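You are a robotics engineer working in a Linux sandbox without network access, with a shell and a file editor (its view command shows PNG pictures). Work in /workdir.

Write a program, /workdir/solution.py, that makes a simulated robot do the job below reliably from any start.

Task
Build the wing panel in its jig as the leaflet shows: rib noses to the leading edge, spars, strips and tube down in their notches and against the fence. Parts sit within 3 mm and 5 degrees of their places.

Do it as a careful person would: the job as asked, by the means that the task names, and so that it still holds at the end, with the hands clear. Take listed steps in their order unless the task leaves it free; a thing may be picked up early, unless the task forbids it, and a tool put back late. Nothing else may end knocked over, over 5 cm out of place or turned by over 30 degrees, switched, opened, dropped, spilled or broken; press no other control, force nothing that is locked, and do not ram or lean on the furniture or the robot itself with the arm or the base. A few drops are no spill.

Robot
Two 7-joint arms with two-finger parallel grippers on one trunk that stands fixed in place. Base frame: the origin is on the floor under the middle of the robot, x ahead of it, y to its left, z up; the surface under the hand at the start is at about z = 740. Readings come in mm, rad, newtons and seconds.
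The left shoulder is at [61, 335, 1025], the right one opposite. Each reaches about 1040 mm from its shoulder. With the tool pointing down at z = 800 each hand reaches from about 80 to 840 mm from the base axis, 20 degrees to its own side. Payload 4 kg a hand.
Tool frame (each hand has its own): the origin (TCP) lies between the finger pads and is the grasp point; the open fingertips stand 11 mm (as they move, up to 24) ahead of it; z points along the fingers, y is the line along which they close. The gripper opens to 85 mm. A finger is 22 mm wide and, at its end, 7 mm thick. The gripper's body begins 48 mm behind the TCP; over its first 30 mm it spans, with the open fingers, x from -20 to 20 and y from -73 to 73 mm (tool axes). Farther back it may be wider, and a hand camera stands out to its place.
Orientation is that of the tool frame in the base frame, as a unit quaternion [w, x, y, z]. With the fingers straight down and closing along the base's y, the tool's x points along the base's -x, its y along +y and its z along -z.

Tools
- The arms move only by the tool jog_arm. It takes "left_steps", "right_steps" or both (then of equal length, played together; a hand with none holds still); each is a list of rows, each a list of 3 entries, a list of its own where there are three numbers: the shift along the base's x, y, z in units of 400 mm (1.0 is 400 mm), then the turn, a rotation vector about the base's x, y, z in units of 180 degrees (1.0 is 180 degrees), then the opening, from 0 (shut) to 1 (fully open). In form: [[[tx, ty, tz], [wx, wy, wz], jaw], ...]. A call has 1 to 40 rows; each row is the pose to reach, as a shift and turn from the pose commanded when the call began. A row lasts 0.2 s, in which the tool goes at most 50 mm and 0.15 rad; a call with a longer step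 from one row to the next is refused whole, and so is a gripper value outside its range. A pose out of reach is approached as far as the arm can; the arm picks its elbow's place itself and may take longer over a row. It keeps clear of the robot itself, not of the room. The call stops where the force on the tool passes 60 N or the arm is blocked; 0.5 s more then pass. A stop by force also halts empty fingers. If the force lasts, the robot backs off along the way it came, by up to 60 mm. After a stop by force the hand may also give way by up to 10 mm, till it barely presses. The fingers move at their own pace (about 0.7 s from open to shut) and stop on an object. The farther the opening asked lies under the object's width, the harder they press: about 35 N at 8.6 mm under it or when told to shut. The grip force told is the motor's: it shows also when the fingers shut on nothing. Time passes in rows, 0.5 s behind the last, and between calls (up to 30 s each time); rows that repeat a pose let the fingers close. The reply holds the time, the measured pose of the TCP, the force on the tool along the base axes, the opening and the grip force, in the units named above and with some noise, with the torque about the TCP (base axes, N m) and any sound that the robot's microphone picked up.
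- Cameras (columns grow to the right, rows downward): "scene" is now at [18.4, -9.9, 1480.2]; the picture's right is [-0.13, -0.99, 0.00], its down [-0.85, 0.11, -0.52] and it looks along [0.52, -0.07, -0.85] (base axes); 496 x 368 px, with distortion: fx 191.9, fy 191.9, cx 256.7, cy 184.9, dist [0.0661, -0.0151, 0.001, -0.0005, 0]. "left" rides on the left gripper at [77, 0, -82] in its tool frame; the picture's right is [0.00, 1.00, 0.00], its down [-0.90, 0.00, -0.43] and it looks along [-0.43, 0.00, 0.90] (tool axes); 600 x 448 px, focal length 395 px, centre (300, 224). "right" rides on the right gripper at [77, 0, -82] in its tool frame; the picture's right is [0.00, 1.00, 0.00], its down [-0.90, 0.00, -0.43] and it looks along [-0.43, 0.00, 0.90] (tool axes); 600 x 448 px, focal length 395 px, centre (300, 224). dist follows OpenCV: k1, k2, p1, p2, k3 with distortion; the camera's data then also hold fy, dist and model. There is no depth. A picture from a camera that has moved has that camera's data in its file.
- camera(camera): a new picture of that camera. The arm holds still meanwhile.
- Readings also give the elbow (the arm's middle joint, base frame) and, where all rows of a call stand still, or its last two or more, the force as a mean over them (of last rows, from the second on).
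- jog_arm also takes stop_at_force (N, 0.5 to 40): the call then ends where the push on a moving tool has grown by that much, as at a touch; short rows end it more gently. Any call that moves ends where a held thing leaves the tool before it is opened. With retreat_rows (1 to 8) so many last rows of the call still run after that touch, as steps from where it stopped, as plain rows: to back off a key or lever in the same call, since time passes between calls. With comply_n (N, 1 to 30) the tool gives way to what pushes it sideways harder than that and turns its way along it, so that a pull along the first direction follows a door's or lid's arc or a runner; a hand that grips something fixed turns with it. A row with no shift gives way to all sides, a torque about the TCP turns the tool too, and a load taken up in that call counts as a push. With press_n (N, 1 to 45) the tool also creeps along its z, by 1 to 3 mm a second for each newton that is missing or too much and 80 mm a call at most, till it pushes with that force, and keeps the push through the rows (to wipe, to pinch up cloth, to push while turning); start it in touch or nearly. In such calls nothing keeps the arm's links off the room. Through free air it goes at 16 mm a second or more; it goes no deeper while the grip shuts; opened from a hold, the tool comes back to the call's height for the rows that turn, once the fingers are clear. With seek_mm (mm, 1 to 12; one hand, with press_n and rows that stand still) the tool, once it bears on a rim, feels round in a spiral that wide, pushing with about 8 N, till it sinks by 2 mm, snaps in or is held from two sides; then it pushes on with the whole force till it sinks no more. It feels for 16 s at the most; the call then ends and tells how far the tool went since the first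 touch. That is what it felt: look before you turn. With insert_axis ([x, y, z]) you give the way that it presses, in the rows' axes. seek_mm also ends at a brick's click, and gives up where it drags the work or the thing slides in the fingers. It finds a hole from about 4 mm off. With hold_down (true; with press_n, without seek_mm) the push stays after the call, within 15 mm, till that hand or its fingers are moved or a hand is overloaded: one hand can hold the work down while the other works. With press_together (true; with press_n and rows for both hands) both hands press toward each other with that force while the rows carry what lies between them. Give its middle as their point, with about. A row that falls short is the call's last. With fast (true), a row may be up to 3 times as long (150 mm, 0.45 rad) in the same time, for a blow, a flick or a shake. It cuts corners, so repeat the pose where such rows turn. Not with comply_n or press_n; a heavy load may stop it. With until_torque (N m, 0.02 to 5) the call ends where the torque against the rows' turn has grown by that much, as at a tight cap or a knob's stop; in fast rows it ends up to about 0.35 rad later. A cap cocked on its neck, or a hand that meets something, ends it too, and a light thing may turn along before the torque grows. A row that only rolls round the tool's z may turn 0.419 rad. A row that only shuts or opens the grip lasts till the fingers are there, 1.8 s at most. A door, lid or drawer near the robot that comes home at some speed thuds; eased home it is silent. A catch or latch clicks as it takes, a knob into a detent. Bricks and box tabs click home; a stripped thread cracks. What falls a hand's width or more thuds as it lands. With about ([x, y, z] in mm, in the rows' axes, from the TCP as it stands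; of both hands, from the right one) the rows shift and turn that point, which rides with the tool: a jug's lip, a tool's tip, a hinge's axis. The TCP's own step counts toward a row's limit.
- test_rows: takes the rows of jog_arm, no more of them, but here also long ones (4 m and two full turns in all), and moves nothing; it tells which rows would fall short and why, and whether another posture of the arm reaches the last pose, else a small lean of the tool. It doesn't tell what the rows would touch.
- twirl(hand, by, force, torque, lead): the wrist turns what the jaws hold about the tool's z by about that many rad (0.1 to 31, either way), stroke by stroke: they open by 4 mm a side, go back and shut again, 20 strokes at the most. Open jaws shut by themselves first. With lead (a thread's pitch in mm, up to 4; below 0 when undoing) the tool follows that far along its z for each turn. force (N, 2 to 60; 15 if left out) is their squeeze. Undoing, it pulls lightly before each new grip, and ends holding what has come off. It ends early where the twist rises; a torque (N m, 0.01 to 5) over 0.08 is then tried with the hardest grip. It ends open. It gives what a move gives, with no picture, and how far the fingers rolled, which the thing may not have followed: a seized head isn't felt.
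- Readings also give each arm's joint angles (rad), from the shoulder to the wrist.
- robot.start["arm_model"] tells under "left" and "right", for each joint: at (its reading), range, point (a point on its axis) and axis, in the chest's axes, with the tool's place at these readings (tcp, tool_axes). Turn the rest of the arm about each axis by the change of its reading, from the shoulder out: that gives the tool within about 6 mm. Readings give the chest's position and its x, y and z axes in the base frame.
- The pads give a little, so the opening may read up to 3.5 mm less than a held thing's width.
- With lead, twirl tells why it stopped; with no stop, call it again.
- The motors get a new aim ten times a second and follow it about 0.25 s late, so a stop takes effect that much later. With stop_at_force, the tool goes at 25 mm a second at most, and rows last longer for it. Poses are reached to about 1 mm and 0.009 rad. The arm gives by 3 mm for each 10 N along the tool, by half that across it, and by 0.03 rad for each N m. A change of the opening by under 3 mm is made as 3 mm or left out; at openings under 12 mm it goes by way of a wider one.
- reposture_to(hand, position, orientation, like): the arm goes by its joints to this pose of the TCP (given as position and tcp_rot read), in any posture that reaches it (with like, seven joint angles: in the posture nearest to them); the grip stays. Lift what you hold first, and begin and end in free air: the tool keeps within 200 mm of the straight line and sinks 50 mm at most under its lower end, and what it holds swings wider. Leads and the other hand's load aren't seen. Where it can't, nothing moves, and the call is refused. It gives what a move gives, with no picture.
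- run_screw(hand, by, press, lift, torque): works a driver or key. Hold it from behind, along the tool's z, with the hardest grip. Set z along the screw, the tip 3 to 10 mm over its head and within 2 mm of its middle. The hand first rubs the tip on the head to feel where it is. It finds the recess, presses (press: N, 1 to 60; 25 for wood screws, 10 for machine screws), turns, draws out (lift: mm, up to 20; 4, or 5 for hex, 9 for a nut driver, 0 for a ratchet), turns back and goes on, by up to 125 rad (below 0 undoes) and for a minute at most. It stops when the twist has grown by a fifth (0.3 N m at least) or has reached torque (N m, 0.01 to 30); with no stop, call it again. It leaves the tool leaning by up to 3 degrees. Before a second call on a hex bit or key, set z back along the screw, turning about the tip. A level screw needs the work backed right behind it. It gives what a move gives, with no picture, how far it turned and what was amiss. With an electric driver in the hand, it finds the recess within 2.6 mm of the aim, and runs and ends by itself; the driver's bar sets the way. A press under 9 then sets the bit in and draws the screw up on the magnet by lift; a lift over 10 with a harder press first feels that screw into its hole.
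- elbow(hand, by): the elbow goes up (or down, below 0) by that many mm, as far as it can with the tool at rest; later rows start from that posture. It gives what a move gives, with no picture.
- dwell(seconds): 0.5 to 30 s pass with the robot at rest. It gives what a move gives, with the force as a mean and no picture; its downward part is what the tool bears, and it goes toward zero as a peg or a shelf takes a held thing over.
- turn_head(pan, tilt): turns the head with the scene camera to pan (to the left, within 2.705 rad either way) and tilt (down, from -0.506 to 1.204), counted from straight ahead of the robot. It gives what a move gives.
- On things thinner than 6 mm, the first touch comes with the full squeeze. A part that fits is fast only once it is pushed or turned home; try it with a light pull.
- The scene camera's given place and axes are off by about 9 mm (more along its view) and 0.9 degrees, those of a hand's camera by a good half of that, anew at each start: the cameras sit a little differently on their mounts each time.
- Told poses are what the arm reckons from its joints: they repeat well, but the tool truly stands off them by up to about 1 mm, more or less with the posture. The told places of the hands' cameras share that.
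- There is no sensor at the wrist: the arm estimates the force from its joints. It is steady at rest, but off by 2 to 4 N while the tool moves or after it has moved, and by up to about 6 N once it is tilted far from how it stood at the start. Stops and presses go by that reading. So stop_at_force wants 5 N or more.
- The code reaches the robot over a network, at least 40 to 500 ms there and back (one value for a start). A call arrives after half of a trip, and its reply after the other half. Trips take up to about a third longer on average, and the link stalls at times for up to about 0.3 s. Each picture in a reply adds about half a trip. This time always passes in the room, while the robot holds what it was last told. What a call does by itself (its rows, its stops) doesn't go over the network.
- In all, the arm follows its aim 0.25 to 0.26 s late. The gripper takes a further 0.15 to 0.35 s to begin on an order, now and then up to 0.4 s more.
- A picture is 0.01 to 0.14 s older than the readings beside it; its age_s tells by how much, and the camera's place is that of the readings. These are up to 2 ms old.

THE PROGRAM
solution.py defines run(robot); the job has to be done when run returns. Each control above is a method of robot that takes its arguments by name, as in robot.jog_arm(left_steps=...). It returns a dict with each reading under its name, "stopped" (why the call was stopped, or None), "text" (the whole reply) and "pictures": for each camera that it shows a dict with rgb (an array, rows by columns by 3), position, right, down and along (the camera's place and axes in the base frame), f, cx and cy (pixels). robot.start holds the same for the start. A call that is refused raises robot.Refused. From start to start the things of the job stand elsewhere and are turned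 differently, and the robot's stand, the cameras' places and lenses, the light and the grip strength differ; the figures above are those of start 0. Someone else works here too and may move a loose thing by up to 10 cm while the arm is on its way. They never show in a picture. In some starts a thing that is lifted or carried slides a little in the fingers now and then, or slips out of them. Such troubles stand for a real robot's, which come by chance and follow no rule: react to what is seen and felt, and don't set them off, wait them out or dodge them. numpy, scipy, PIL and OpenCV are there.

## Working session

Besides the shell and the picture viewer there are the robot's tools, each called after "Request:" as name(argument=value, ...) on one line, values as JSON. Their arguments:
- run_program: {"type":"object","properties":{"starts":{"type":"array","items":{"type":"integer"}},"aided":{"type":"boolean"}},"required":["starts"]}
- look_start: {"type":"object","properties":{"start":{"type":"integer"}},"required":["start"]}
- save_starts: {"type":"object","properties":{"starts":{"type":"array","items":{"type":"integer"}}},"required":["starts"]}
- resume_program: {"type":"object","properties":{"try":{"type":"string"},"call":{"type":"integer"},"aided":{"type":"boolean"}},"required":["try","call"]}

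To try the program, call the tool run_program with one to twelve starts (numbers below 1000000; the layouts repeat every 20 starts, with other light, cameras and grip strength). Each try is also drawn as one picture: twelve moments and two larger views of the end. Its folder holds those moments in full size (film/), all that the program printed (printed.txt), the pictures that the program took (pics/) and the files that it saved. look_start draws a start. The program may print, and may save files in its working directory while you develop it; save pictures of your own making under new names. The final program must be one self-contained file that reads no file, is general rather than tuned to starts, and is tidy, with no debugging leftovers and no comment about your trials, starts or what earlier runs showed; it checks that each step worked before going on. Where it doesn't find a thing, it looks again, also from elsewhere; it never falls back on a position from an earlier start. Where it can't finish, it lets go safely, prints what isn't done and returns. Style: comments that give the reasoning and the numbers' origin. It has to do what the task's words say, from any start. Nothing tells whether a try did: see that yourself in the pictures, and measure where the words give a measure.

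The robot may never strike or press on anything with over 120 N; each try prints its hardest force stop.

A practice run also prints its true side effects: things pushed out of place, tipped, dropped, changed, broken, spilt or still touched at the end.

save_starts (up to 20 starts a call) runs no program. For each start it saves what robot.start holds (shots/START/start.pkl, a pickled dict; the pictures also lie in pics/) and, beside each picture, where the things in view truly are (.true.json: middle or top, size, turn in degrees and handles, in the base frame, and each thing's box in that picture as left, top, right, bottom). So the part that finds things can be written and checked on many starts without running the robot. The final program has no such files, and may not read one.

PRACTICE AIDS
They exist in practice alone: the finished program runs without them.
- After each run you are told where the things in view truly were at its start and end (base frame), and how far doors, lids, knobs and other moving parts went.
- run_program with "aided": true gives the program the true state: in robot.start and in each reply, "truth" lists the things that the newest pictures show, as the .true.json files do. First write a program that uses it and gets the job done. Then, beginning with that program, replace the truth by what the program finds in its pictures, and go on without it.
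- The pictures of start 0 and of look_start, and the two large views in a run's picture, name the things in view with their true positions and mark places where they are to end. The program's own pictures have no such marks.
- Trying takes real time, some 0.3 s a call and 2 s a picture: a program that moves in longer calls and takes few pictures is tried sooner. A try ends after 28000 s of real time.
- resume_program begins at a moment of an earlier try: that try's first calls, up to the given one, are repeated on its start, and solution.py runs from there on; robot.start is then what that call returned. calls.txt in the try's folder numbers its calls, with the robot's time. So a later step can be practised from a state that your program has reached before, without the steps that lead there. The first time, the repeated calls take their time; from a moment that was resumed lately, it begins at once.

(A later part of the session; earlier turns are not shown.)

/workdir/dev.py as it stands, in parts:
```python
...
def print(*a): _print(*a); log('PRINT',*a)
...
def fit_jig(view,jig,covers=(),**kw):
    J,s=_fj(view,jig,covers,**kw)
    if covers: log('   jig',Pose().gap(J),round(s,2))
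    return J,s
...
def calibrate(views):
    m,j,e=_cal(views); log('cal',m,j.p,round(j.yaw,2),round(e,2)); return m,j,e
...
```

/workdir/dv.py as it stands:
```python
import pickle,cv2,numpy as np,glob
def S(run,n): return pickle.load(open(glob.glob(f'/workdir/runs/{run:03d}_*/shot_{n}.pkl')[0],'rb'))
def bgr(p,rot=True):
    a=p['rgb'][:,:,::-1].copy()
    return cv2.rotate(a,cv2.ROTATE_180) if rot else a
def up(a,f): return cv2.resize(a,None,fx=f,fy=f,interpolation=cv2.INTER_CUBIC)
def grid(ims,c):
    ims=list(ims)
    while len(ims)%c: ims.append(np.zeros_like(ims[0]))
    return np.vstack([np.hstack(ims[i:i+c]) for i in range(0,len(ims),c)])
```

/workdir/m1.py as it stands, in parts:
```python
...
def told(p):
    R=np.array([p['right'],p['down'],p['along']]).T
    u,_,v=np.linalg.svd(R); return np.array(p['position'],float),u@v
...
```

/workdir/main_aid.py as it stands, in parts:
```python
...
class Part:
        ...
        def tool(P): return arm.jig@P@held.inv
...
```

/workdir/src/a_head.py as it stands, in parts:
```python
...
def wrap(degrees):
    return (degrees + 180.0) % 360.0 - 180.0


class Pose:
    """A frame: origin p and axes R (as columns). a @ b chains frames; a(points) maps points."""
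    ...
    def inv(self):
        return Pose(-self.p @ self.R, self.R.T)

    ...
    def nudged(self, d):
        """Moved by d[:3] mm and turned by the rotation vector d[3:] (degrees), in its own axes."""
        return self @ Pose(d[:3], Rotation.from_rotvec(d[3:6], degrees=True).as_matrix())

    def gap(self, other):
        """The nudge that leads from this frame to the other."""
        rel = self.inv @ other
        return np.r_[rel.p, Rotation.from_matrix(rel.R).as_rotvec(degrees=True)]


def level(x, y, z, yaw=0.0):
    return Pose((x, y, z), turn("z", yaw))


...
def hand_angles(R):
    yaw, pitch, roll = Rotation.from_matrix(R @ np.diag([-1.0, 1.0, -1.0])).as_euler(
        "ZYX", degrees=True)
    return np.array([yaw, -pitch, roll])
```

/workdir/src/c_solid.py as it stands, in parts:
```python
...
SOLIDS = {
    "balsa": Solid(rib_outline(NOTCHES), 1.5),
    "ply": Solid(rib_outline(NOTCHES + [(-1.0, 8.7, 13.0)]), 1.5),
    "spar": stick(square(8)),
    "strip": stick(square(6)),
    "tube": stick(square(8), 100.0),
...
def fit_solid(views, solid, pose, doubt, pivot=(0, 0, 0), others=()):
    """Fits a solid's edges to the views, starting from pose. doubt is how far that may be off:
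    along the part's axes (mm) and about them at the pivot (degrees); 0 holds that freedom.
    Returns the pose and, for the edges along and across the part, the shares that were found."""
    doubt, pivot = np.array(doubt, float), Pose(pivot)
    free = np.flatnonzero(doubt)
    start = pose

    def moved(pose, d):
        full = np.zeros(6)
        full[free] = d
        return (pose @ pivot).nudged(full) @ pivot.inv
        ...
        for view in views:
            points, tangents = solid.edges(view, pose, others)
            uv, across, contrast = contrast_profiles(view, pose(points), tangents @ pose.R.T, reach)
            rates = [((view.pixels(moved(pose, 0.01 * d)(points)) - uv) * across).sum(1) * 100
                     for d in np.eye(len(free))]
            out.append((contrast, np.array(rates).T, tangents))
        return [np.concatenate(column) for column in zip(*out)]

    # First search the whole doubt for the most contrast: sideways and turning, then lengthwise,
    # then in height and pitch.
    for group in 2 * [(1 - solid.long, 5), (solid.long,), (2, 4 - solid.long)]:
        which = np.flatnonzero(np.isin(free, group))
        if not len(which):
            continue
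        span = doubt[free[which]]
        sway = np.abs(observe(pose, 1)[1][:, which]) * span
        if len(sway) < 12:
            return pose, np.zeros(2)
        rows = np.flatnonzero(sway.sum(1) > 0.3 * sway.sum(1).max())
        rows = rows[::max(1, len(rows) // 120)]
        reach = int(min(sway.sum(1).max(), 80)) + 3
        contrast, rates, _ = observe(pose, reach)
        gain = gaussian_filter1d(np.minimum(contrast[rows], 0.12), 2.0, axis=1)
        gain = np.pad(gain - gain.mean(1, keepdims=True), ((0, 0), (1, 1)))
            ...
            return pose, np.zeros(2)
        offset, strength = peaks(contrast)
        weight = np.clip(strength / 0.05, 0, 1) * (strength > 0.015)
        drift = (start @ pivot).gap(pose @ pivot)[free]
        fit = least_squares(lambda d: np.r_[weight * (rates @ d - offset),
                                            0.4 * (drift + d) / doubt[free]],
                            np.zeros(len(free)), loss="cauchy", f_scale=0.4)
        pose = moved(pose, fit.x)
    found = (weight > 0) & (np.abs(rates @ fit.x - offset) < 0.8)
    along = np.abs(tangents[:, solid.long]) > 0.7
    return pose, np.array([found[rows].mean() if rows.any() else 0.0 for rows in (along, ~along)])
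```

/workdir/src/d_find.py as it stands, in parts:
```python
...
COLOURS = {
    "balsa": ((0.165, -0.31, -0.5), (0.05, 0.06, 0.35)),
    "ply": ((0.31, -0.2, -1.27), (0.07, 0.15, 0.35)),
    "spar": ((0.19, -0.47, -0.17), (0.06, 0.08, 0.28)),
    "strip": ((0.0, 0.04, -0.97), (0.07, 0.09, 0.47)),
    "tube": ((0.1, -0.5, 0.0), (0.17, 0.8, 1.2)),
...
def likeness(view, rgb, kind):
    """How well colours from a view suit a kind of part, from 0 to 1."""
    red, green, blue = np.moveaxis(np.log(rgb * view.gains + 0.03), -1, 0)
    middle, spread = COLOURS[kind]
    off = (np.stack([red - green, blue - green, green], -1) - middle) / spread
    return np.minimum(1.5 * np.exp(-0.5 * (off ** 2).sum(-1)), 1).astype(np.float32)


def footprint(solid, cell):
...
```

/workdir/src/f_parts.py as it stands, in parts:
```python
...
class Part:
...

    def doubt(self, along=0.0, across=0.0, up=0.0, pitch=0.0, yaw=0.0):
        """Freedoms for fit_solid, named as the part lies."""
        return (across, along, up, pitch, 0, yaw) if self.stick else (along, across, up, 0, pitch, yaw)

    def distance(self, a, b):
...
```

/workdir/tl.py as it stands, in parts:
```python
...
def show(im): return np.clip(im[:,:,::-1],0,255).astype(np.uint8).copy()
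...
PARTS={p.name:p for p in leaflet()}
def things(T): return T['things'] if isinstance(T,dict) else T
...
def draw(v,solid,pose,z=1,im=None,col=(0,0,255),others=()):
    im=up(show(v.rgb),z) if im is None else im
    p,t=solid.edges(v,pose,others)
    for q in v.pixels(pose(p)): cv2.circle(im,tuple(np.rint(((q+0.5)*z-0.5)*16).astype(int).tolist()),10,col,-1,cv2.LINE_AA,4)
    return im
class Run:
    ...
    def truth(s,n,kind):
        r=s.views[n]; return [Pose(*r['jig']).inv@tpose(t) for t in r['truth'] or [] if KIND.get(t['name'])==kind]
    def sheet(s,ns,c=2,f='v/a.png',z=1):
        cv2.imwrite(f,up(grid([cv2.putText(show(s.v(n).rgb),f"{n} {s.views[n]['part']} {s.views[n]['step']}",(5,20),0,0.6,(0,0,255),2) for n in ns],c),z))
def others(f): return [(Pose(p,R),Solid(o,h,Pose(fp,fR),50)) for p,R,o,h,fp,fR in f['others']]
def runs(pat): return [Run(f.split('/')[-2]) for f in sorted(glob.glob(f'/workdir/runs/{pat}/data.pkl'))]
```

View /workdir/v/a.png

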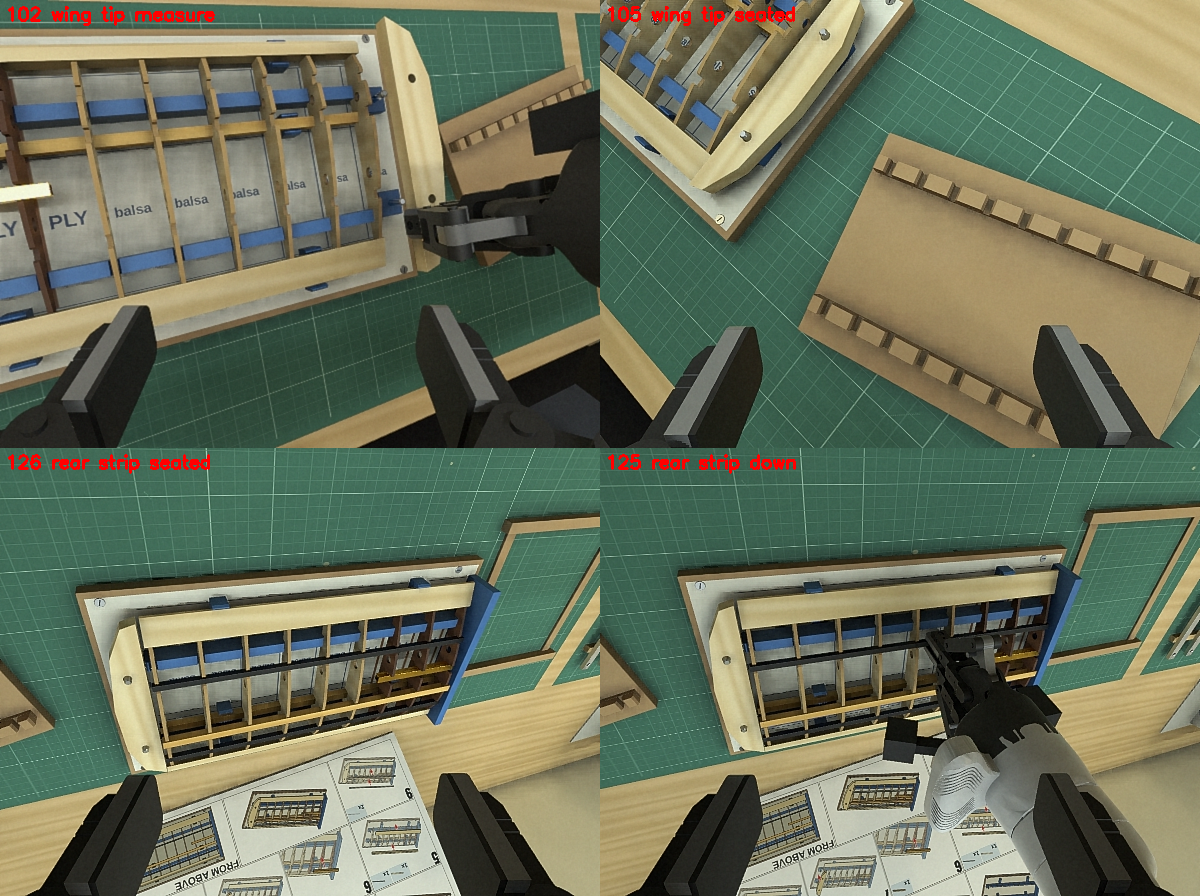

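```bash
cd /workdir && cat > t21.py <<'E'
from tl import *
import json
for s in range(20):
    T=things(json.load(open(glob.glob(f'shots/{s}/pics/*scene*.true.json')[0])))
    R=[t for t in T if 'rib' in t['name'] and 'rack' not in t['name']]
    if len(R)<8: print(s,len(R)); continue
    yaw=np.radians(R[0]['yaw']); d=np.array([np.cos(yaw),np.sin(yaw),0])
    o=np.argsort([np.dot(t['centre'],d) for t in R]); p=np.array([np.dot(R[i]['centre'],d) for i in o])
    print(s,''.join(R[i]['name'][0] for i in o),np.round(np.diff(p),0),sorted(set(round(t['yaw']) for t in R)),max(t['tilt'] for t in R))
E
python3 t21.py; sed -n 1,60p runs/015_start22/log.txt | cut -c1-150; sed -n 30,75p runs/015_start22/calls.txt | cut -c1-120
```

```text
0 bpbbpbbpb [23. 23. 22. 23. 23. 22. 23. 23.] [-99] 0
1 bpbbpbbpb [23. 23. 23. 23. 23. 23. 23. 23.] [-92] 0
2 bpbbpbbpb [23. 23. 23. 23. 23. 23. 23. 23.] [-90] 0
3 bpbbpbbpb [23. 23. 23. 23. 24. 23. 23. 23.] [-106] 0
4 bpbbpbbpb [23. 23. 24. 23. 23. 24. 23. 23.] [-76] 0
5 bpbbpbbpb [23. 23. 23. 23. 23. 23. 23. 23.] [-91] 0
6 bpbbpbbpb [23. 23. 23. 24. 22. 24. 22. 23.] [-117] 0
7 bpbbpbbpb [23. 23. 23. 23. 23. 22. 23. 23.] [-96] 0
8 bpbbpbbpb [22. 24. 23. 22. 24. 22. 23. 24.] [-79] 0
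9 bpbbpbbpb [23. 24. 23. 23. 24. 23. 24. 23.] [-103] 0
10 bpbbpbbpb [23. 23. 23. 23. 23. 23. 23. 23.] [-90] 0
11 bpbbpbbpb [23. 23. 23. 23. 23. 23. 23. 23.] [-66] 0
12 bpbbpbbpb [23. 23. 24. 23. 23. 23. 24. 23.] [-105] 0
13 bpbbpbbpb [23. 23. 23. 23. 23. 23. 23. 23.] [-86] 0
14 bpbbpbbpb [23. 23. 23. 23. 23. 23. 23. 23.] [-91] 0
15 bpbbpbbpb [22. 23. 23. 23. 23. 22. 23. 23.] [-98] 0
16 bpbbpbbpb [23. 23. 23. 23. 23. 23. 23. 23.] [-91] 0
17 bpbbpbbpb [23. 22. 23. 23. 23. 23. 23. 23.] [-85] 0
18 bpbbpbbpb [23. 23. 24. 23. 23. 24. 23. 23.] [-104] 0
19 bpbbpbbpb [24. 22. 23. 23. 22. 23. 22. 23.] [-80] 0
   j7 -72 63 [179.97 -25.18  -0.12] 0.76301148978024
   j7 -97 130 [-90.07  19.28  -0.07] 0.7611950324764223
   j7 -28 51 [-179.78   14.36    0.09] 0.5663444030737423
   j7 123 -120 [ 30.02 -26.09 -19.13] 0.7540440476460191
cal [ 0.67 -1.64 -5.4  -0.28  0.1   0.3 ] [-10.65  -5.71  -0.3 ] -0.09 0.36
cal [-2.96  2.94 -5.25  0.36  0.41  0.12] [-12.01  -5.11   0.92] -0.09 1.34
72s call 21 lower spar
   spot 8 spar [(0.47, -18, 226, 87), (0.45, -16, 284, 88), (0.14, 154, 222, 90)]
   j7 55 -48 [86.93 11.13 -0.1 ] 0.4964638151325218
   fit examine [8, 9] [-0.12  2.26  0.    0.    0.    0.49] [0.82 0.81] T[ 0.6  1.5 -0. ] y1 t0
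   grip [90. -0.  0.] [ 0. 20. 10.]
   j7 -22 34 [177.57   0.01  -0.34] 0.4875925291638694
   fit pick [10] [ 0.15 -0.    0.    0.    0.   -0.  ] [1. 0.] T[ 0.5  1.5 -0. ] y1 t0
    STOP 37 feel_fence the force on the tool changed by as much
   fence 1.46
   j7 43 -34 [90.09  0.08 -0.08] 0.5832148308869307
   jig [-0.26 -0.11  0.18  0.03  0.01 -0.  ] 1.0
   fit measure [11] [ 0.    0.01  8.51  0.62 -0.   -0.  ] [0.93 0.  ] T[ 1.3 -0.3 -9.4] y-0 t0
   fit measure [12] [ 1.59 -0.    0.    0.    0.   -0.33] [0.47 0.  ] T[-1.3  0.5 -8.4] y0 t0
   lower 0.02 [ 0.03  0.1  12.81  0.01  0.16 -0.24] [2.2, -1.4, 1.9] 8.0
   fit down [13] [ 0.   -2.81 -1.47 -0.42  0.    0.  ] [0.85 1.  ] T[ 0.   2.  -8.2] y0 t1
   fit seated [14] [0.   1.96 6.99 0.48 0.   0.  ] [0.97 1.  ] T[ 0.  -2.7 -7.9] y0 t0
130s call 54 rib 1
   spot 15 ply [(0.44, -62, -332, 1), (0.37, -70, -400, 1), (0.31, -66, -262, 1)]
   fit examine [15, 16] [ 1.53  2.5   0.    0.    0.   -0.91] [0.6 0.5] T[-2.9  1.5 -1. ] y0 t0
   fit examine [15, 16] [ 0.68 -0.84  0.    0.    0.   -0.54] [0.41 0.4 ] T[ 0.7 -3.2 -1. ] y180 t0
   grip [180. -32.   0.] [13.    0.   29.96]
   j7 -121 -52 [-179.69  -31.69   -0.06] 0.3138354011551229
   fit pick [17] [-0.64 -0.51  0.    0.    0.    0.43] [0.68 0.58] T[-2.3  2.1 -1. ] y-0 t0
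   jig [-0.44 -0.07 -0.24  0.05  0.16 -0.17] 1.0
   fit measure [18] [-3.62  0.   -0.94  0.   -0.5   0.  ] [0.52 0.51] T[-0.2 -0.3 -1.7] y-0 t0
   fit measure [19] [ 0.68 -0.9   0.    0.   -0.   -0.21] [0.92 0.9 ] T[ 0.4  0.1 -2.8] y0 t0
   lower -0.43 [ 0.34 -0.29 10.72 -0.14 -0.03  0.13] [0.3, -1.7, 0.7] 2.7
   fit down [20] [-0.56  0.   -1.27  0.    0.42 -0.  ] [0.8  0.55] T[-1.5  1.   0.1] y-0 t0
   fit seated [21] [-2.36  0.    1.3   0.    0.05  0.  ] [0.72 0.7 ] T[ 1.1  0.1 -3. ] y0 t0
186s call 85 rib 2
   spot 22 ply [(0.43, -68, -402, 1), (0.32, -64, -264, 1), (0.02, -62, -272, -7)]
   fit examine [22, 23] [ 8.11  0.68  0.    0.    0.   -0.74] [0.71 0.54] T[-3.4  1.2 -1. ] y1 t0
   fit examine [22, 23] [-6.03 -0.    0.    0.    0.   -1.1 ] [0.47 0.35] T[ 1.4 -1.9 -1. ] y-179 t0
   grip [180. -22.   0.] [13.    0.   26.47]
   fit pick [24] [-3.21  1.96  0.    0.    0.    0.4 ] [0.88 0.84] T[-0.2 -0.7 -1. ] y0 t0
   jig [-0.18  0.05  0.07  0.27  0.01 -0.14] 1.0
   fit measure [25] [-0.44 -0.    1.78 -0.    0.65  0.  ] [0.55 0.6 ] T[-0.6  0.1 -1.2] y0 t0
   fit measure [26] [ 0.73 -1.01  0.    0.   -0.    0.01] [0.86 0.89] T[-0.   0.5 -3.1] y0 t0
   lower 0.93 [-0.07 -0.03  0.93 -0.18  0.31 -0.02] [-1.2, -2.6, 5.6] 3.1
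   fit down [27] [-0.08  0.   -1.09 -0.   -0.23  0.  ] [0.85 0.76] T[-1.4  0.7  0.7] y0 t0
   fit seated [28] [-1.51  0.    2.12  0.   -0.3   0.  ] [0.65 0.58] T[ 1.4  0.1 -3.8] y0 t0
235s call 112 rib 3
   spot 29 ply [(0.31, -66, -264, 1), (0.0, -74, -256, -11), (0.0, -18, -180, 11)]
   fit examine [29, 30] [ 4.4   1.08  0.    0.    0.   -0.72] [0.64 0.52] T[-2.9  0.9 -1. ] y1 t0
   fit examine [29, 30] [-2.44 -0.03  0.    0.    0.   -0.28] [0.44 0.37] T[ 1. -2. -1.] y-180 t0
   grip [180. -14.   0.] [13.    0.   25.39]
   fit pick [31] [-2.46  1.18  0.    0.    0.    0.28] [0.87 0.79] T[-0.5 -0.2 -1. ] y1 t0
   jig [ 0.17 -0.15  0.12  0.02  0.05 -0.15] 1.0
   fit measure [32] [-0.6   0.    0.25  0.    0.    0.  ] [0.56 0.84] T[-0.8  0.   0.4] y0 t0
   fit measure [33] [ 0.54 -0.17  0.    0.   -0.   -0.13] [0.9  0.83] T[-0.4 -0.3 -1. ] y0 t0
   lower -0.81 [-0.01  0.43 -0.81 -0.07 -0.11 -0.25] [-0.8, -0.5, 3.0] 2.7
   fit down [34] [-0.45  0.    1.37  0.    0.5  -0.  ] [0.74 0.83] T[-1.1  0.3 -1. ] y0 t0
   fit seated [35] [-1.05  0.    1.56  0.   -0.05  0.  ] [0.78 0.73] T[ 0.9  0.1 -3.2] y0 t0
281s call 138 rib 4
30 89.8 s jog_arm
31 92.0 s jog_arm
32 93.2 s jog_arm
33 94.2 s jog_arm
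34 97.6 s jog_arm
35 98.5 s jog_arm
36 100.1 s jog_arm
37 104.3 s jog_arm
38 105.5 s jog_arm
39 106.9 s jog_arm
40 107.9 s jog_arm
41 108.9 s jog_arm
42 115.7 s jog_arm
43 115.8 s camera
44 116.0 s camera
45 117.7 s jog_arm
46 118.7 s jog_arm
47 121.1 s jog_arm
48 121.2 s camera
49 123.2 s jog_arm
50 124.6 s jog_arm
51 125.6 s jog_arm
52 128.8 s jog_arm
53 130.4 s jog_arm
54 130.5 s camera
55 138.5 s jog_arm
56 138.6 s camera
57 144.2 s jog_arm
58 144.3 s camera
59 151.6 s jog_arm
60 152.6 s jog_arm
61 152.7 s camera
62 153.9 s jog_arm
63 155.9 s jog_arm
64 157.7 s jog_arm
65 158.9 s jog_arm
66 160.1 s jog_arm
67 164.1 s jog_arm
68 165.1 s jog_arm
69 166.2 s jog_arm
70 169.0 s jog_arm
71 169.1 s camera
72 169.2 s camera
73 170.8 s jog_arm
74 172.2 s jog_arm
75 173.2 s jog_arm
```

```bash
cd /workdir && grep -h "^cal" runs/01[45]_*/log.txt; cat > t22.py <<'E'
from tl import *
r=Run('015_start22')
V=[r.v(n) for n in range(4,8)]
m,j,e=calibrate(V); print(m,j.p,j.yaw,e)
for v in V:
    v.camera=v.told.nudged(m)
    f,s=fit_jig(v,j,reaches=(6,3,2),doubt=(3,.5)); print(s,(j@f.inv@v.camera).gap(v.camera),hand_angles(v.tool.R),v.tool.p)
for n in range(4,8): print(r.views[n]['q'])
r.sheet([4,5,6,7,11,14],3)
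E
python3 t22.py
```

```text
cal [ 5.66  1.84 -4.67  0.38  0.32  0.22] [ 2.93 13.58 -0.26] 0.08 0.48
cal [-0.62  1.89  5.77 -0.05  0.31  0.38] [ 1.93 13.06  0.04] 0.14 0.36
cal [-0.6   0.95 12.16  0.72 -0.14  0.03] [ 7.45 -5.61 -0.48] 0.01 0.8
cal [-2.65  2.2   2.63 -0.17 -0.18 -0.53] [ 6.32 -5.45  0.2 ] -0.03 0.57
cal [ 0.67 -1.64 -5.4  -0.28  0.1   0.3 ] [-10.65  -5.71  -0.3 ] -0.09 0.36
cal [-2.96  2.94 -5.25  0.36  0.41  0.12] [-12.01  -5.11   0.92] -0.09 1.34
cal [  4.16  -4.41 -11.23  -0.42   0.01   0.04] [22.17 -1.57  0.65] 0.07 1.31
cal [ 0.04 -8.09 -5.05  0.29  0.31  0.26] [22.41 -2.4   0.18] -0.03 0.52
cal [ 0.19 -3.75  2.4  -0.33 -0.12 -0.18] [10.37  8.1  -0.57] -0.17 0.58
cal [-4.19 -0.5   7.27 -0.55 -0.13 -0.06] [11.16  6.94  1.02] -0.2 0.87
cal [ 1.23 -1.07 -0.91 -0.59 -0.48 -0.11] [ 5.65 24.06 -0.13] -0.1 1.04
cal [-2.33  0.45 -1.13  0.22  0.34  0.24] [ 5.86 23.42  0.19] 0.1 0.76
[-2.96  2.94 -5.25  0.36  0.41  0.12] [-12.01  -5.11   0.92] -0.09165252764966851 1.3402915480503708
1.0 [ 0.    0.22  0.08  0.   -0.16 -0.07] [-179.97  -24.82    0.12] [-94.5 -60.4 147.4]
1.0 [-0.13  0.02  0.38 -0.19  0.02  0.02] [89.97 19.38  0.17] [ -9.9 -85.5 137.6]
1.0 [ 0.65 -0.18 -0.08  0.01  0.01  0.14] [179.8   10.13  -8.15] [-10.8 -79.3 133. ]
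1.0 [-0.36 -0.07 -0.35  0.11  0.07 -0.05] [-149.87  -25.66  -18.85] [ -53.7 -135.   101.2]
[0.508, 0.693, -0.539, 1.567, 0.923, 0.887, -1.482]
[0.162, 0.906, -0.555, 1.131, 0.15, 1.023, -2.129]
[0.276, 1.136, -0.759, 0.663, 0.454, 1.536, -0.719]
[-0.257, 0.927, -0.981, 1.73, 0.761, 0.466, -0.358]
```

View /workdir/v/a.png

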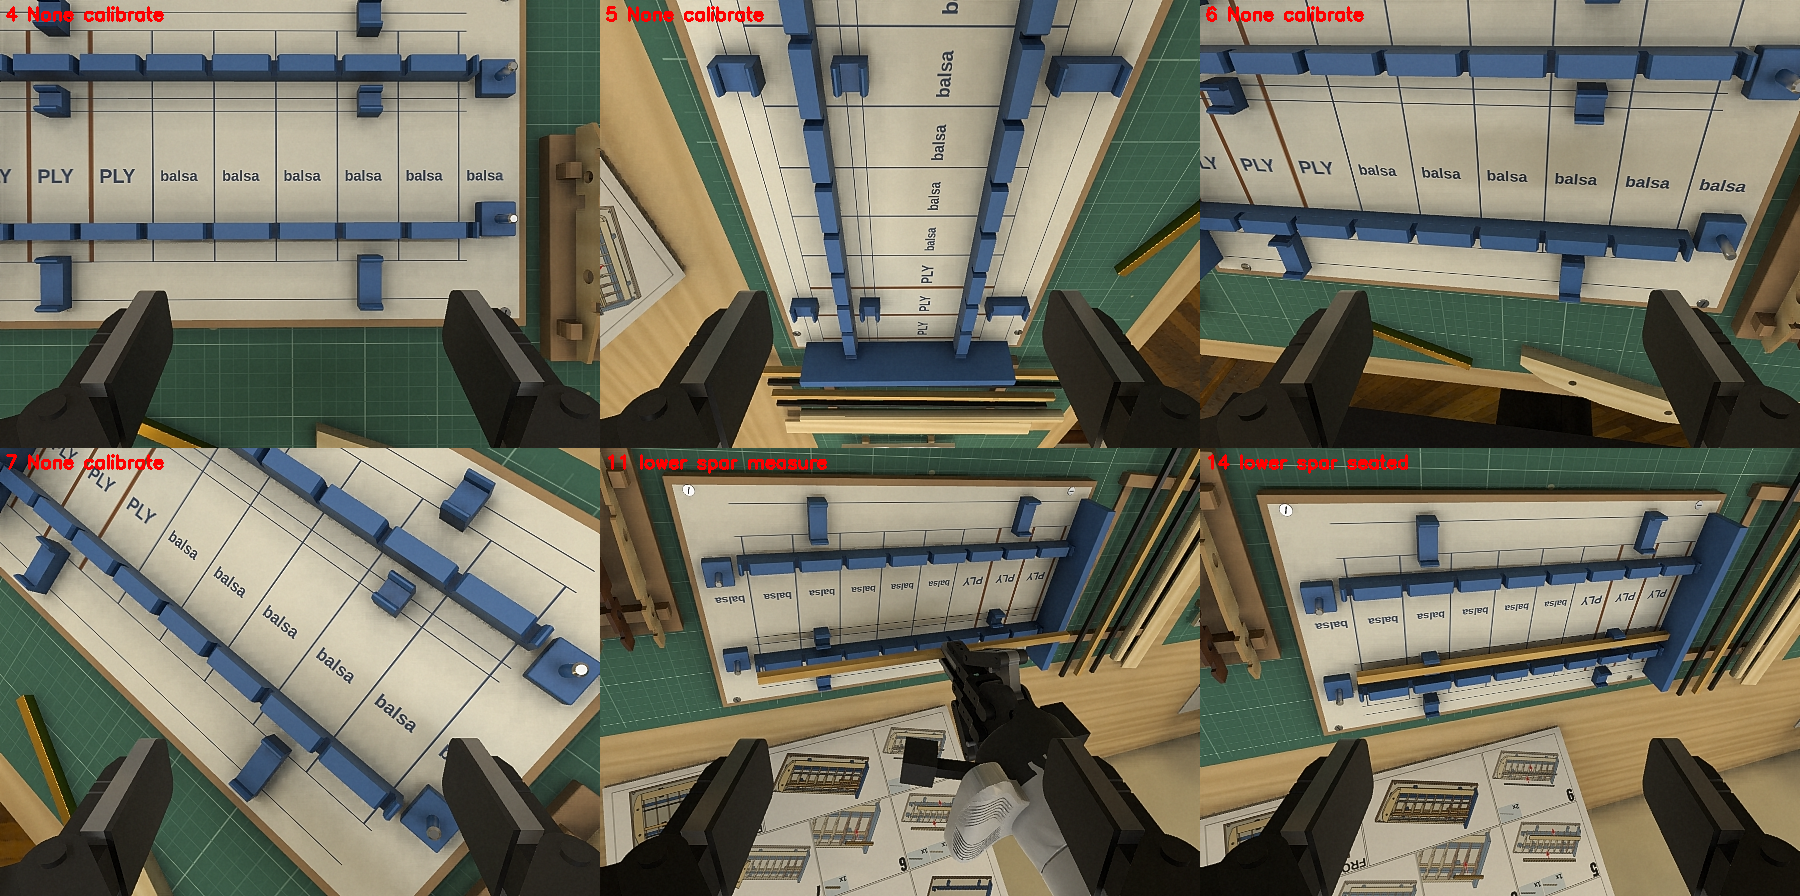

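```bash
cd /workdir && cat > t23.py <<'E'
from tl import *
for r in runs('01[45]_*'):
    print(r.name); rows=[]
    for f in r.fits:
        if f['step'] not in('measure','seated') or f['doubt'][2]==0: continue
        v=r.v(f['views'][0]); O=others(f); S=SOLIDS[f['kind']]; P=Pose(*f['start'])
        covers=[(p,s.box) for p,s in O[3:]]+[(P,S.box)]
        J,s=fit_jig(v,Pose(),covers,reaches=(7,4,2),doubt=(3,.5))
        d=J(P.p)-P.p; ray=P.p-v.camera.p; ray/=np.linalg.norm(ray); d-=ray*(d@ray)
        rows.append((f['part'][:6],f['step'][0],round(s,2),round(float(np.linalg.norm(d)),1)))
    print(' '.join(f'{a}{b}:{c}/{d}' for a,b,c,d in rows).replace('rib ','r'))
E
python3 t23.py
```

```text
014_start4
lower m:0.95/0.2 lower s:0.88/0.4 r1m:0.92/0.8 r1s:1.0/0.0
014_start6
lower m:0.97/1.7 lower s:0.77/1.3 r1m:0.95/0.3 r1s:1.0/0.5 r2m:0.99/0.4 r2s:1.0/0.9 r3m:0.99/0.1 r3s:1.0/0.9 r4m:1.0/0.2 r4s:1.0/0.6 r5m:1.0/0.2 r5s:0.99/0.5 r6m:0.99/0.3 r6s:1.0/0.4 r7m:1.0/0.2 r7s:1.0/0.6 r8m:0.99/0.4 r8s:0.98/0.5 r9m:1.0/0.3 r9s:0.98/0.6
015_start22
lower m:0.99/4.7 lower s:0.92/5.0 r1m:0.82/0.4 r1s:1.0/2.1 r2m:0.88/0.6 r2s:1.0/2.0 r3m:0.96/0.3 r3s:1.0/1.6 r4m:1.0/0.4 r4s:1.0/1.8 r5m:1.0/0.3 r5s:1.0/1.5 r6m:1.0/0.4 r6s:1.0/1.3 r7m:0.99/0.4 r7s:1.0/1.2 r8m:1.0/0.2 r8s:1.0/1.3
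015_start24
lower m:0.99/0.2 lower s:0.93/0.1 r1m:0.91/0.9 r1s:1.0/0.5 r2m:0.93/0.8 r2s:1.0/0.4 r3m:0.97/0.9 r3s:1.0/0.3 r4m:0.95/1.2 r4s:1.0/0.4 r5m:0.96/0.3 r5s:1.0/0.1 r6m:0.96/0.5 r6s:1.0/0.2 r7m:0.98/0.5 r7s:1.0/0.2 r8m:0.96/0.4 r8s:0.99/0.0 r9m:0.95/0.3 r9s:1.0/0.7 leadinm:0.94/0.3 leadins:0.81/2.4 trailim:0.97/0.3 trailis:0.87/0.5 joinerm:0.73/0.7 joiners:0.68/0.6 wing tm:0.66/1.5 wing ts:0.0/0.0 top spm:0.98/0.1 top sps:0.82/0.3 front m:0.89/0.3 front s:0.97/0.9 rear sm:0.98/0.5 rear ss:0.97/0.2
015_start26
lower m:0.94/1.1 lower s:0.88/1.1 r1m:0.98/1.1 r1s:1.0/0.3 r2m:0.97/1.0 r2s:0.99/0.1 r3m:0.97/0.8 r3m:0.97/0.9 r3m:0.98/0.8 r3s:1.0/0.2 r4m:0.95/0.5 r4s:1.0/0.3 r5m:0.94/0.4 r5s:1.0/0.4 r6m:0.93/0.2 r6s:0.99/0.5 r7m:0.93/0.3 r7s:0.99/0.6 r8m:0.93/0.1 r8s:0.98/0.8 r9m:0.94/0.1 r9s:0.98/1.0 leadinm:0.83/1.0 leadins:0.87/1.0 trailim:0.92/1.2 trailis:0.84/4.6 joinerm:0.74/1.6 joiners:0.69/2.0 wing tm:0.75/0.4 wing ts:0.0/0.0 top spm:0.69/2.5 top spm:0.67/2.5 top sps:0.82/1.1 front m:0.8/1.1 front m:0.86/1.2 front m:0.84/0.9 front s:0.86/1.0 rear sm:0.55/10.6 rear sm:0.72/2.6 rear sm:0.82/2.3 rear ss:0.97/1.9
015_start35
```

```bash
cd /workdir && cat > t24.py <<'E'
from tl import *
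import sys
r=Run(sys.argv[1]); side=sys.argv[2]
V=[r.v(n) for n in (range(4,8) if side=='right' else range(4))]
m,j,e=calibrate(V); seen=[]; names=[]
J0=Pose(*r.views[4 if side=='right' else 0]['jig'])
for v in V:
    v.camera=v.told.nudged(m); f,s=fit_jig(v,j,reaches=(6,3,2),doubt=(3,.5)); seen.append((j.inv@v.told,f.inv@v.camera)); names.append('cal')
for f in r.fits:
    n=f['views'][0]
    if f['step'] not in('measure','seated') or r.views[n]['side']!=side or f['part'] in ('rib 3','rib 4','rib 6','rib 7'): continue
    v=r.v(n); O=others(f); S=SOLIDS[f['kind']]; P=Pose(*f['start'])
    J,s=fit_jig(v,Pose(),[(p,s.box) for p,s in O[3:]]+[(P,S.box)],reaches=(7,4,2),doubt=(6,1))
    if s>0.85: seen.append((v.told,J.inv@v.camera)); names.append(f['part']+f['step'][0])
def misfit(x):
    gaps=[(level(*x[6:])@on).gap(told.nudged(x[:6])) for told,on in seen]
    return np.r_[(np.array(gaps)/np.repeat((0.3,0.05),3)).ravel(),x[:6]/np.repeat((6.,.7),3)]
fit=least_squares(misfit,np.r_[m,0,0,0,0],loss='soft_l1',f_scale=2.)
print(m,fit.x)
for n,g,(t,_) in zip(names,fit.fun[:-6].reshape(-1,6)*np.repeat((0.3,0.05),3),seen): print(n,g,t.p.round())
E
python3 t24.py 015_start22 right
```

```text
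[-2.96  2.94 -5.25  0.36  0.41  0.12] [-3.12  2.67 -5.64  0.4   0.48  0.03 -0.08  0.34  0.51  0.12]
cal [ 0.07 -0.03  0.2   0.04 -0.1  -0.03] [-46. -56. 253.]
cal [ 0.02 -0.87  0.11 -0.15 -0.01  0.02] [   3. -180.  188.]
cal [ 1.09 -0.63 -0.07  0.07  0.01  0.15] [ 91. -86. 198.]
cal [-0.25  0.04 -0.31  0.18  0.13 -0.02] [   3. -135.  203.]
lower sparm [ 0.01 -0.06  0.2  -0.46  0.32  0.2 ] [-202. -149.  327.]
lower spars [ 0.34  0.43  0.24 -0.4   0.32  0.19] [-203. -149.  287.]
rib 1s [-0.14  0.32  0.1  -0.08 -0.11 -0.07] [-40. -41. 247.]
rib 2s [-0.52  0.48  0.13 -0.01 -0.06 -0.09] [-40. -80. 247.]
rib 5s [-0.45 -0.09 -0.38  0.11 -0.05 -0.1 ] [ -39. -200.  247.]
rib 8s [ 0.22  0.07 -0.29  0.24 -0.04 -0.05] [ -40. -320.  248.]
```

```bash
cd /workdir && cat > t25.py <<'E'
from tl import *
r=Run('015_start22')
for n in (15,17,18,22,29,36):
    T=r.views[n]['truth']; print(n,r.views[n]['step'],[(t['name'][0],*np.round(t['centre']).astype(int).tolist(),round(t['yaw']),t['tilt']) for t in T if ('rib' in t['name'] or 'rack' in t['name']) and t['centre'][1]<-150])
print(r.views[17]['truth'][0])
r.sheet([16,17,23,len(r.views)-1],2)
E
python3 t25.py; tail -12 runs/015_start22/log.txt | cut -c1-200
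```

```text
15 locate [('p', 543, -302, 769, -90, 0), ('p', 542, -164, 769, -90, 0), ('p', 542, -233, 769, -90, 0), ('b', 542, -187, 769, -90, 0), ('b', 542, -210, 769, -90, 0), ('b', 542, -256, 769, -90, 0), ('b', 542, -279, 769, -90, 0), ('b', 543, -325, 769, -90, 0)]
17 pick [('p', 543, -302, 769, -90, 0), ('p', 542, -164, 769, -90, 0), ('p', 542, -233, 769, -90, 0), ('b', 542, -187, 769, -90, 0), ('b', 542, -210, 769, -90, 0), ('b', 542, -256, 769, -90, 0), ('b', 542, -279, 769, -90, 0), ('b', 543, -325, 769, -90, 0)]
18 measure [('p', 542, -305, 769, -89, 0), ('p', 541, -167, 769, -89, 0), ('b', 541, -190, 769, -89, 0), ('b', 542, -213, 769, -89, 0), ('b', 542, -259, 769, -90, 0), ('b', 543, -282, 769, -90, 0), ('b', 543, -330, 770, -89, 10)]
22 locate [('p', 542, -305, 769, -89, 0), ('p', 541, -167, 769, -89, 0), ('b', 541, -190, 769, -89, 0), ('b', 542, -213, 769, -89, 0), ('b', 542, -259, 769, -90, 0), ('b', 543, -282, 769, -90, 0), ('b', 543, -330, 770, -89, 10)]
29 locate [('p', 541, -167, 769, -89, 0), ('b', 541, -190, 769, -89, 0), ('b', 542, -213, 769, -89, 0), ('b', 542, -259, 769, -89, 0), ('b', 543, -282, 769, -90, 0), ('b', 543, -330, 770, -89, 10)]
36 locate [('b', 541, -190, 769, -89, 0), ('b', 542, -213, 769, -89, 0), ('b', 542, -259, 769, -90, 0), ('b', 543, -282, 769, -90, 0), ('b', 543, -330, 770, -89, 11)]
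{'name': 'plywood rib', 'centre': [543.0, -302.0, 769.0], 'size': [3.0, 150.0, 27.0], 'yaw': -90.0, 'tilt': 0, 'foot_top_z': [756.0, 783.0]}
   fit examine [85, 86] [ 5.05  3.4   0.    0.    0.   -4.31] [0.4  0.33] T[-7.4 -5.  -1. ] y-176 t13
   spot 87 balsa [(0.53, -62, -428, 0), (0.34, -218, -294, 93), (0.3, -164, -474, 170)]
   fit examine [87, 88] [ 2.07 -1.87  0.    0.    0.    1.12] [0.39 0.28] T[-3.3  3.  -1. ] y-1 t13
   fit examine [87, 88] [ 0.56  4.99  0.    0.    0.   -6.25] [0.38 0.36] T[ 1.4 -5.9 -1. ] y-174 t13
   fit examine [87, 89] [22.2   2.07  0.    0.    0.   -3.04] [0.48 0.25] T[-154.9 -158.    -1. ] y-90 t13
   fit examine [87, 89] [-0.98 -3.19  0.    0.    0.   -3.03] [0.47 0.06] T[133.7 158.   -1. ] y90 t13
   fit examine [87, 90] [20.49  0.19  0.    0.    0.   -6.95] [0.11 0.19] T[-102.3  -77.7   -1. ] y-162 t13
   fit examine [87, 90] [-5.88 -9.68  0.    0.    0.    1.12] [0.12 0.22] T[97.8 72.4 -1. ] y9 t13
   TROUBLE locate it is not to be found
   TROUBLE install it is not to be found
CRASH ['File "solution.py", line 1112, in run', 'File "solution.py", line 1105, in build', 'ile "solution.py", line 1089, in install', 'File "solution.py", line 952, in locate'] <run_path>.Trouble: it
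end 630.2
```

View /workdir/v/a.png

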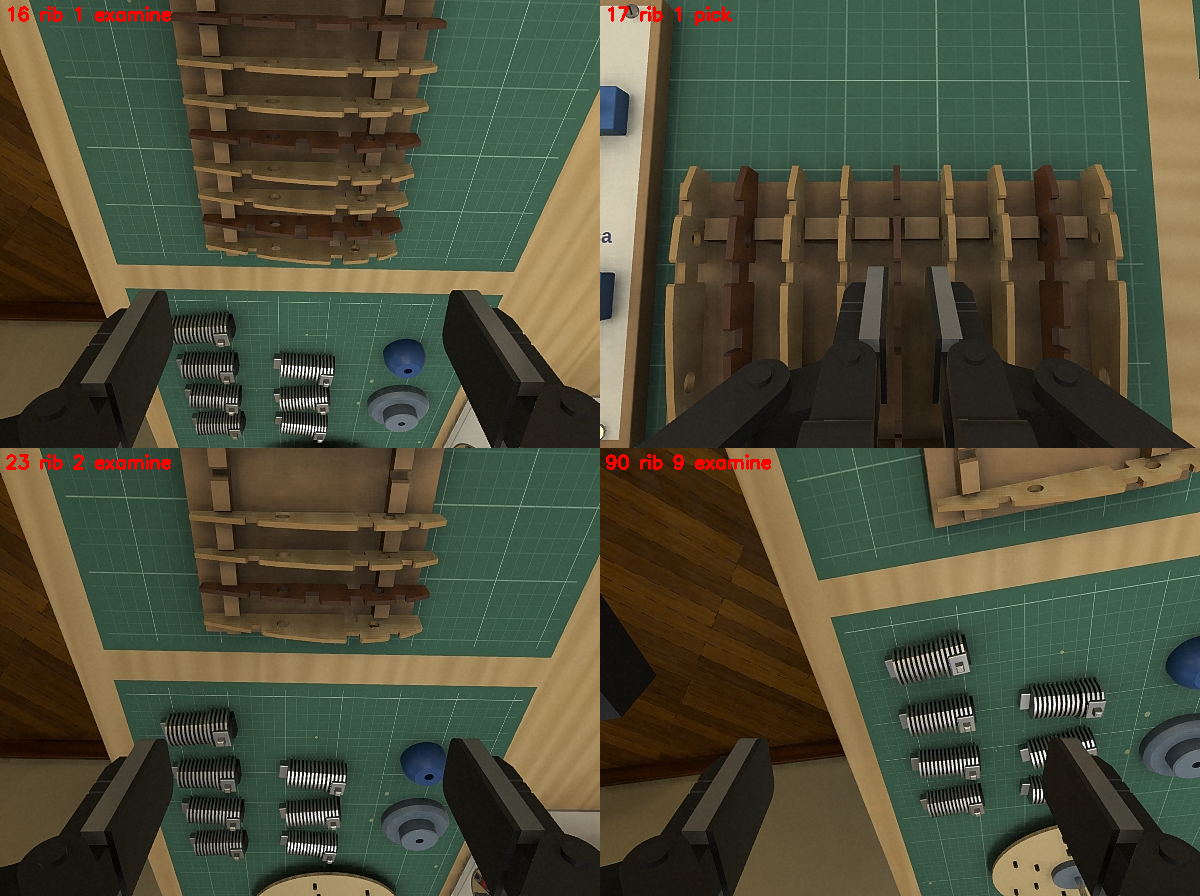

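```bash
cd /workdir
python3 - <<'E'
import re
s=open('src/c_solid.py').read()
s=s.replace('''    Returns the pose and, for the edges along and across the part, the shares that were found."""''','''    Returns the pose and how clearly its edges show there (0 to 1): those along the part, and
    those across it."""''')
s=s.replace('''    # First search the whole doubt for the most contrast: sideways and turning, then lengthwise,
    # then in height and pitch.
    for group in 2 * [(1 - solid.long, 5), (solid.long,), (2, 4 - solid.long)]:
        which = np.flatnonzero(np.isin(free, group))
        if not len(which):
            continue
''','''    # First search the whole doubt for the most contrast: sideways and turning, then lengthwise,
    # then in height and pitch, then in roll.
    along, across = solid.long, 1 - solid.long
    for group in 2 * [(across, 5), (along,), (2, 3 + across), (3 + along, across)]:
        if group[0] not in free:
            continue
        which = np.flatnonzero(np.isin(free, group))
''')
s=s.replace('''    found = (weight > 0) & (np.abs(rates @ fit.x - offset) < 0.8)
    along = np.abs(tangents[:, solid.long]) > 0.7
    return pose, np.array([found[rows].mean() if rows.any() else 0.0 for rows in (along, ~along)])''','''    found = np.clip(strength / 0.04, 0, 1) * np.exp(-2 * (rates @ fit.x - offset) ** 2)
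    lengthwise = np.abs(tangents[:, along]) > 0.7
    return pose, np.array([found[rows].mean() if rows.any() else 0.0
                           for rows in (lengthwise, ~lengthwise)])''')
open('src/c_solid.py','w').write(s)
s=open('src/d_find.py').read()
s=s.replace('''    middle, spread = COLOURS[kind]
    off''','''    middle, spread = COLOURS[kind]
    # A channel that is burnt out may truly be as much brighter as the colour needs.
    green = np.where(rgb[..., 1] > 243, np.maximum(green, blue - middle[1]), green)
    red = np.where(rgb[..., 0] > 243, np.maximum(red, green + middle[0]), red)
    off''')
open('src/d_find.py','w').write(s)
s=open('src/f_parts.py').read()
s=s.replace('''    def doubt(self, along=0.0, across=0.0, up=0.0, pitch=0.0, yaw=0.0):
        """Freedoms for fit_solid, named as the part lies."""
        return (across, along, up, pitch, 0, yaw) if self.stick else (along, across, up, 0, pitch, yaw)
''','''    def doubt(self, along=0.0, across=0.0, up=0.0, roll=0.0, pitch=0.0, yaw=0.0):
        """Freedoms for fit_solid, named as the part lies."""
        if self.stick:
            return across, along, up, pitch, roll, yaw
        return along, across, up, roll, pitch, yaw
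''')
open('src/f_parts.py','w').write(s)
E
cat > t26.py <<'E'
from tl import *
# examine: close only, w/ and w/o roll; compare with truth
for r in runs('01[45]_*'):
    F=[f for f in r.fits if f['step']=='examine']; done=set(); rows={}
    for f in F:
        n=f['views'][1]
        if n in done: continue
        done.add(n); part=PARTS[f['part']]; T=r.truth(n,f['kind']); P0=Pose(*f['start'])
        if not T: continue
        T=min(T,key=lambda T:np.linalg.norm(T.p-P0.p)); real=np.linalg.norm(T.p-P0.p)<20
        if not part.keyed and abs(wrap(T.yaw-P0.yaw))>90: T=T@level(0,0,0,180)
        fits=[fit_solid([r.v(n)],part.solid,P0@level(0,0,0,a),part.doubt(along=16,across=7,yaw=3.5)) for a in ((0,180) if part.keyed else (0,))]
        fits.sort(key=lambda x:-x[1][0]); P,e=fits[0]
        rows.setdefault((f['kind'],real),[]).append(np.r_[e,fits[-1][1],T.gap(P)[[0,1,5]]])
    for k,x in rows.items():
        x=np.array(x); print(r.name[4:],k,len(x),'min',x[:,:2].min(0),'max',x[:,:2].max(0),'wrong',x[:,2:4].max(0),'ratio',(x[:,0]/x[:,2]).min().round(2),'err',np.abs(x[:,4:]).max(0))
E
python3 t26.py
```

```text
start4 ('spar', np.True_) 1 min [0.84 0.55] max [0.84 0.55] wrong [0.84 0.55] ratio 1.0 err [0.2  1.18 0.22]
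start4 ('ply', np.True_) 2 min [0.75 0.74] max [0.75 0.78] wrong [0.34 0.39] ratio 2.2 err [0.18 0.33 0.15]
start6 ('spar', np.True_) 1 min [0.77 0.82] max [0.77 0.82] wrong [0.77 0.82] ratio 1.0 err [0.94 1.04 0.29]
start6 ('ply', np.True_) 3 min [0.72 0.6 ] max [0.74 0.66] wrong [0.38 0.36] ratio 1.92 err [1.23 1.22 0.41]
start6 ('balsa', np.True_) 6 min [0.67 0.39] max [0.8  0.54] wrong [0.4  0.23] ratio 1.89 err [1.59 0.99 0.42]
start6 ('leading', np.False_) 1 min [0.62 0.08] max [0.62 0.08] wrong [0.42 0.  ] ratio 1.48 err [ 0.9  34.42  0.31]
start22 ('spar', np.True_) 1 min [0.89 0.56] max [0.89 0.56] wrong [0.89 0.56] ratio 1.0 err [0.65 1.37 0.6 ]
start22 ('ply', np.True_) 3 min [0.8  0.56] max [0.82 0.64] wrong [0.38 0.31] ratio 2.17 err [3.44 1.46 0.82]
start22 ('balsa', np.True_) 15 min [0.26 0.21] max [0.84 0.5 ] wrong [0.43 0.31] ratio 1.0 err [  7.81   6.45 175.37]
start22 ('balsa', np.False_) 4 min [0.14 0.11] max [0.44 0.22] wrong [0.4  0.34] ratio 1.04 err [157.76 152.5  173.61]
start24 ('spar', np.True_) 2 min [0.84 0.44] max [0.93 0.52] wrong [0.93 0.52] ratio 1.0 err [0.4  0.86 0.23]
start24 ('ply', np.True_) 3 min [0.82 0.75] max [0.84 0.78] wrong [0.36 0.42] ratio 2.27 err [1.02 0.22 0.39]
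start24 ('balsa', np.True_) 6 min [0.66 0.5 ] max [0.82 0.61] wrong [0.41 0.24] ratio 1.97 err [1.1  0.49 0.37]
start24 ('leading', np.True_) 1 min [0.69 0.51] max [0.69 0.51] wrong [0.42 0.11] ratio 1.63 err [0.48 0.67 0.21]
start24 ('trailing', np.True_) 1 min [0.54 0.59] max [0.54 0.59] wrong [0.19 0.22] ratio 2.85 err [0.26 0.7  0.21]
start24 ('tube', np.True_) 1 min [0.79 0.71] max [0.79 0.71] wrong [0.79 0.71] ratio 1.0 err [0.49 0.18 0.24]
start24 ('strip', np.True_) 2 min [0.76 0.49] max [0.77 0.52] wrong [0.77 0.52] ratio 1.0 err [0.57 1.39 0.2 ]
start26 ('spar', np.True_) 2 min [0.63 0.61] max [0.71 0.64] wrong [0.71 0.64] ratio 1.0 err [1.07 0.97 0.06]
start26 ('ply', np.True_) 3 min [0.73 0.62] max [0.74 0.71] wrong [0.4  0.41] ratio 1.84 err [1.08 1.38 0.6 ]
start26 ('balsa', np.True_) 7 min [0.66 0.38] max [0.81 0.51] wrong [0.4  0.25] ratio 1.93 err [1.28 1.08 0.68]
start26 ('balsa', np.False_) 2 min [0.2  0.22] max [0.29 0.24] wrong [0.27 0.26] ratio 1.07 err [159.02 224.12 148.31]
start26 ('leading', np.True_) 1 min [0.67 0.66] max [0.67 0.66] wrong [0.45 0.3 ] ratio 1.49 err [1.05 0.44 0.07]
start26 ('trailing', np.True_) 1 min [0.5 0.8] max [0.5 0.8] wrong [0.35 0.14] ratio 1.43 err [0.91 0.37 0.07]
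start26 ('tube', np.True_) 1 min [0.52 0.65] max [0.52 0.65] wrong [0.52 0.65] ratio 1.0 err [1.43 0.28 0.13]
start26 ('tip', np.True_) 1 min [0.77 0.63] max [0.77 0.63] wrong [0.32 0.11] ratio 2.4 err [6.89 0.47 0.76]
start26 ('strip', np.True_) 2 min [0.66 0.34] max [0.67 0.46] wrong [0.67 0.46] ratio 1.0 err [ 1.15 17.56  0.04]
```

```bash
cd /workdir && cat > t27.py <<'E'
from tl import *
r=Run('015_start26'); ims=[]
for f in r.fits:
    if f['step']=='examine' and f['kind']=='strip':
        n=f['views'][1]; part=PARTS[f['part']]; P0=Pose(*f['start'])
        P,e=fit_solid([r.v(n)],part.solid,P0,part.doubt(along=16,across=7,yaw=3.5))
        T=min(r.truth(n,'strip'),key=lambda T:np.linalg.norm(T.p-P0.p)); print(n,P0.gap(P),P0.inv(T.p),e)
        ims+=[show(r.v(n-1).rgb),draw(r.v(n),part.solid,P)]
cv2.imwrite('v/a.png',grid(ims,2))
E
python3 t27.py
```

```text
127 [-1.18  9.73  0.    0.    0.    0.21] [-2.06 -7.84  0.27] [0.67 0.34]
140 [0.9  2.42 0.   0.   0.   0.19] [-0.25  3.37  0.27] [0.66 0.46]
```

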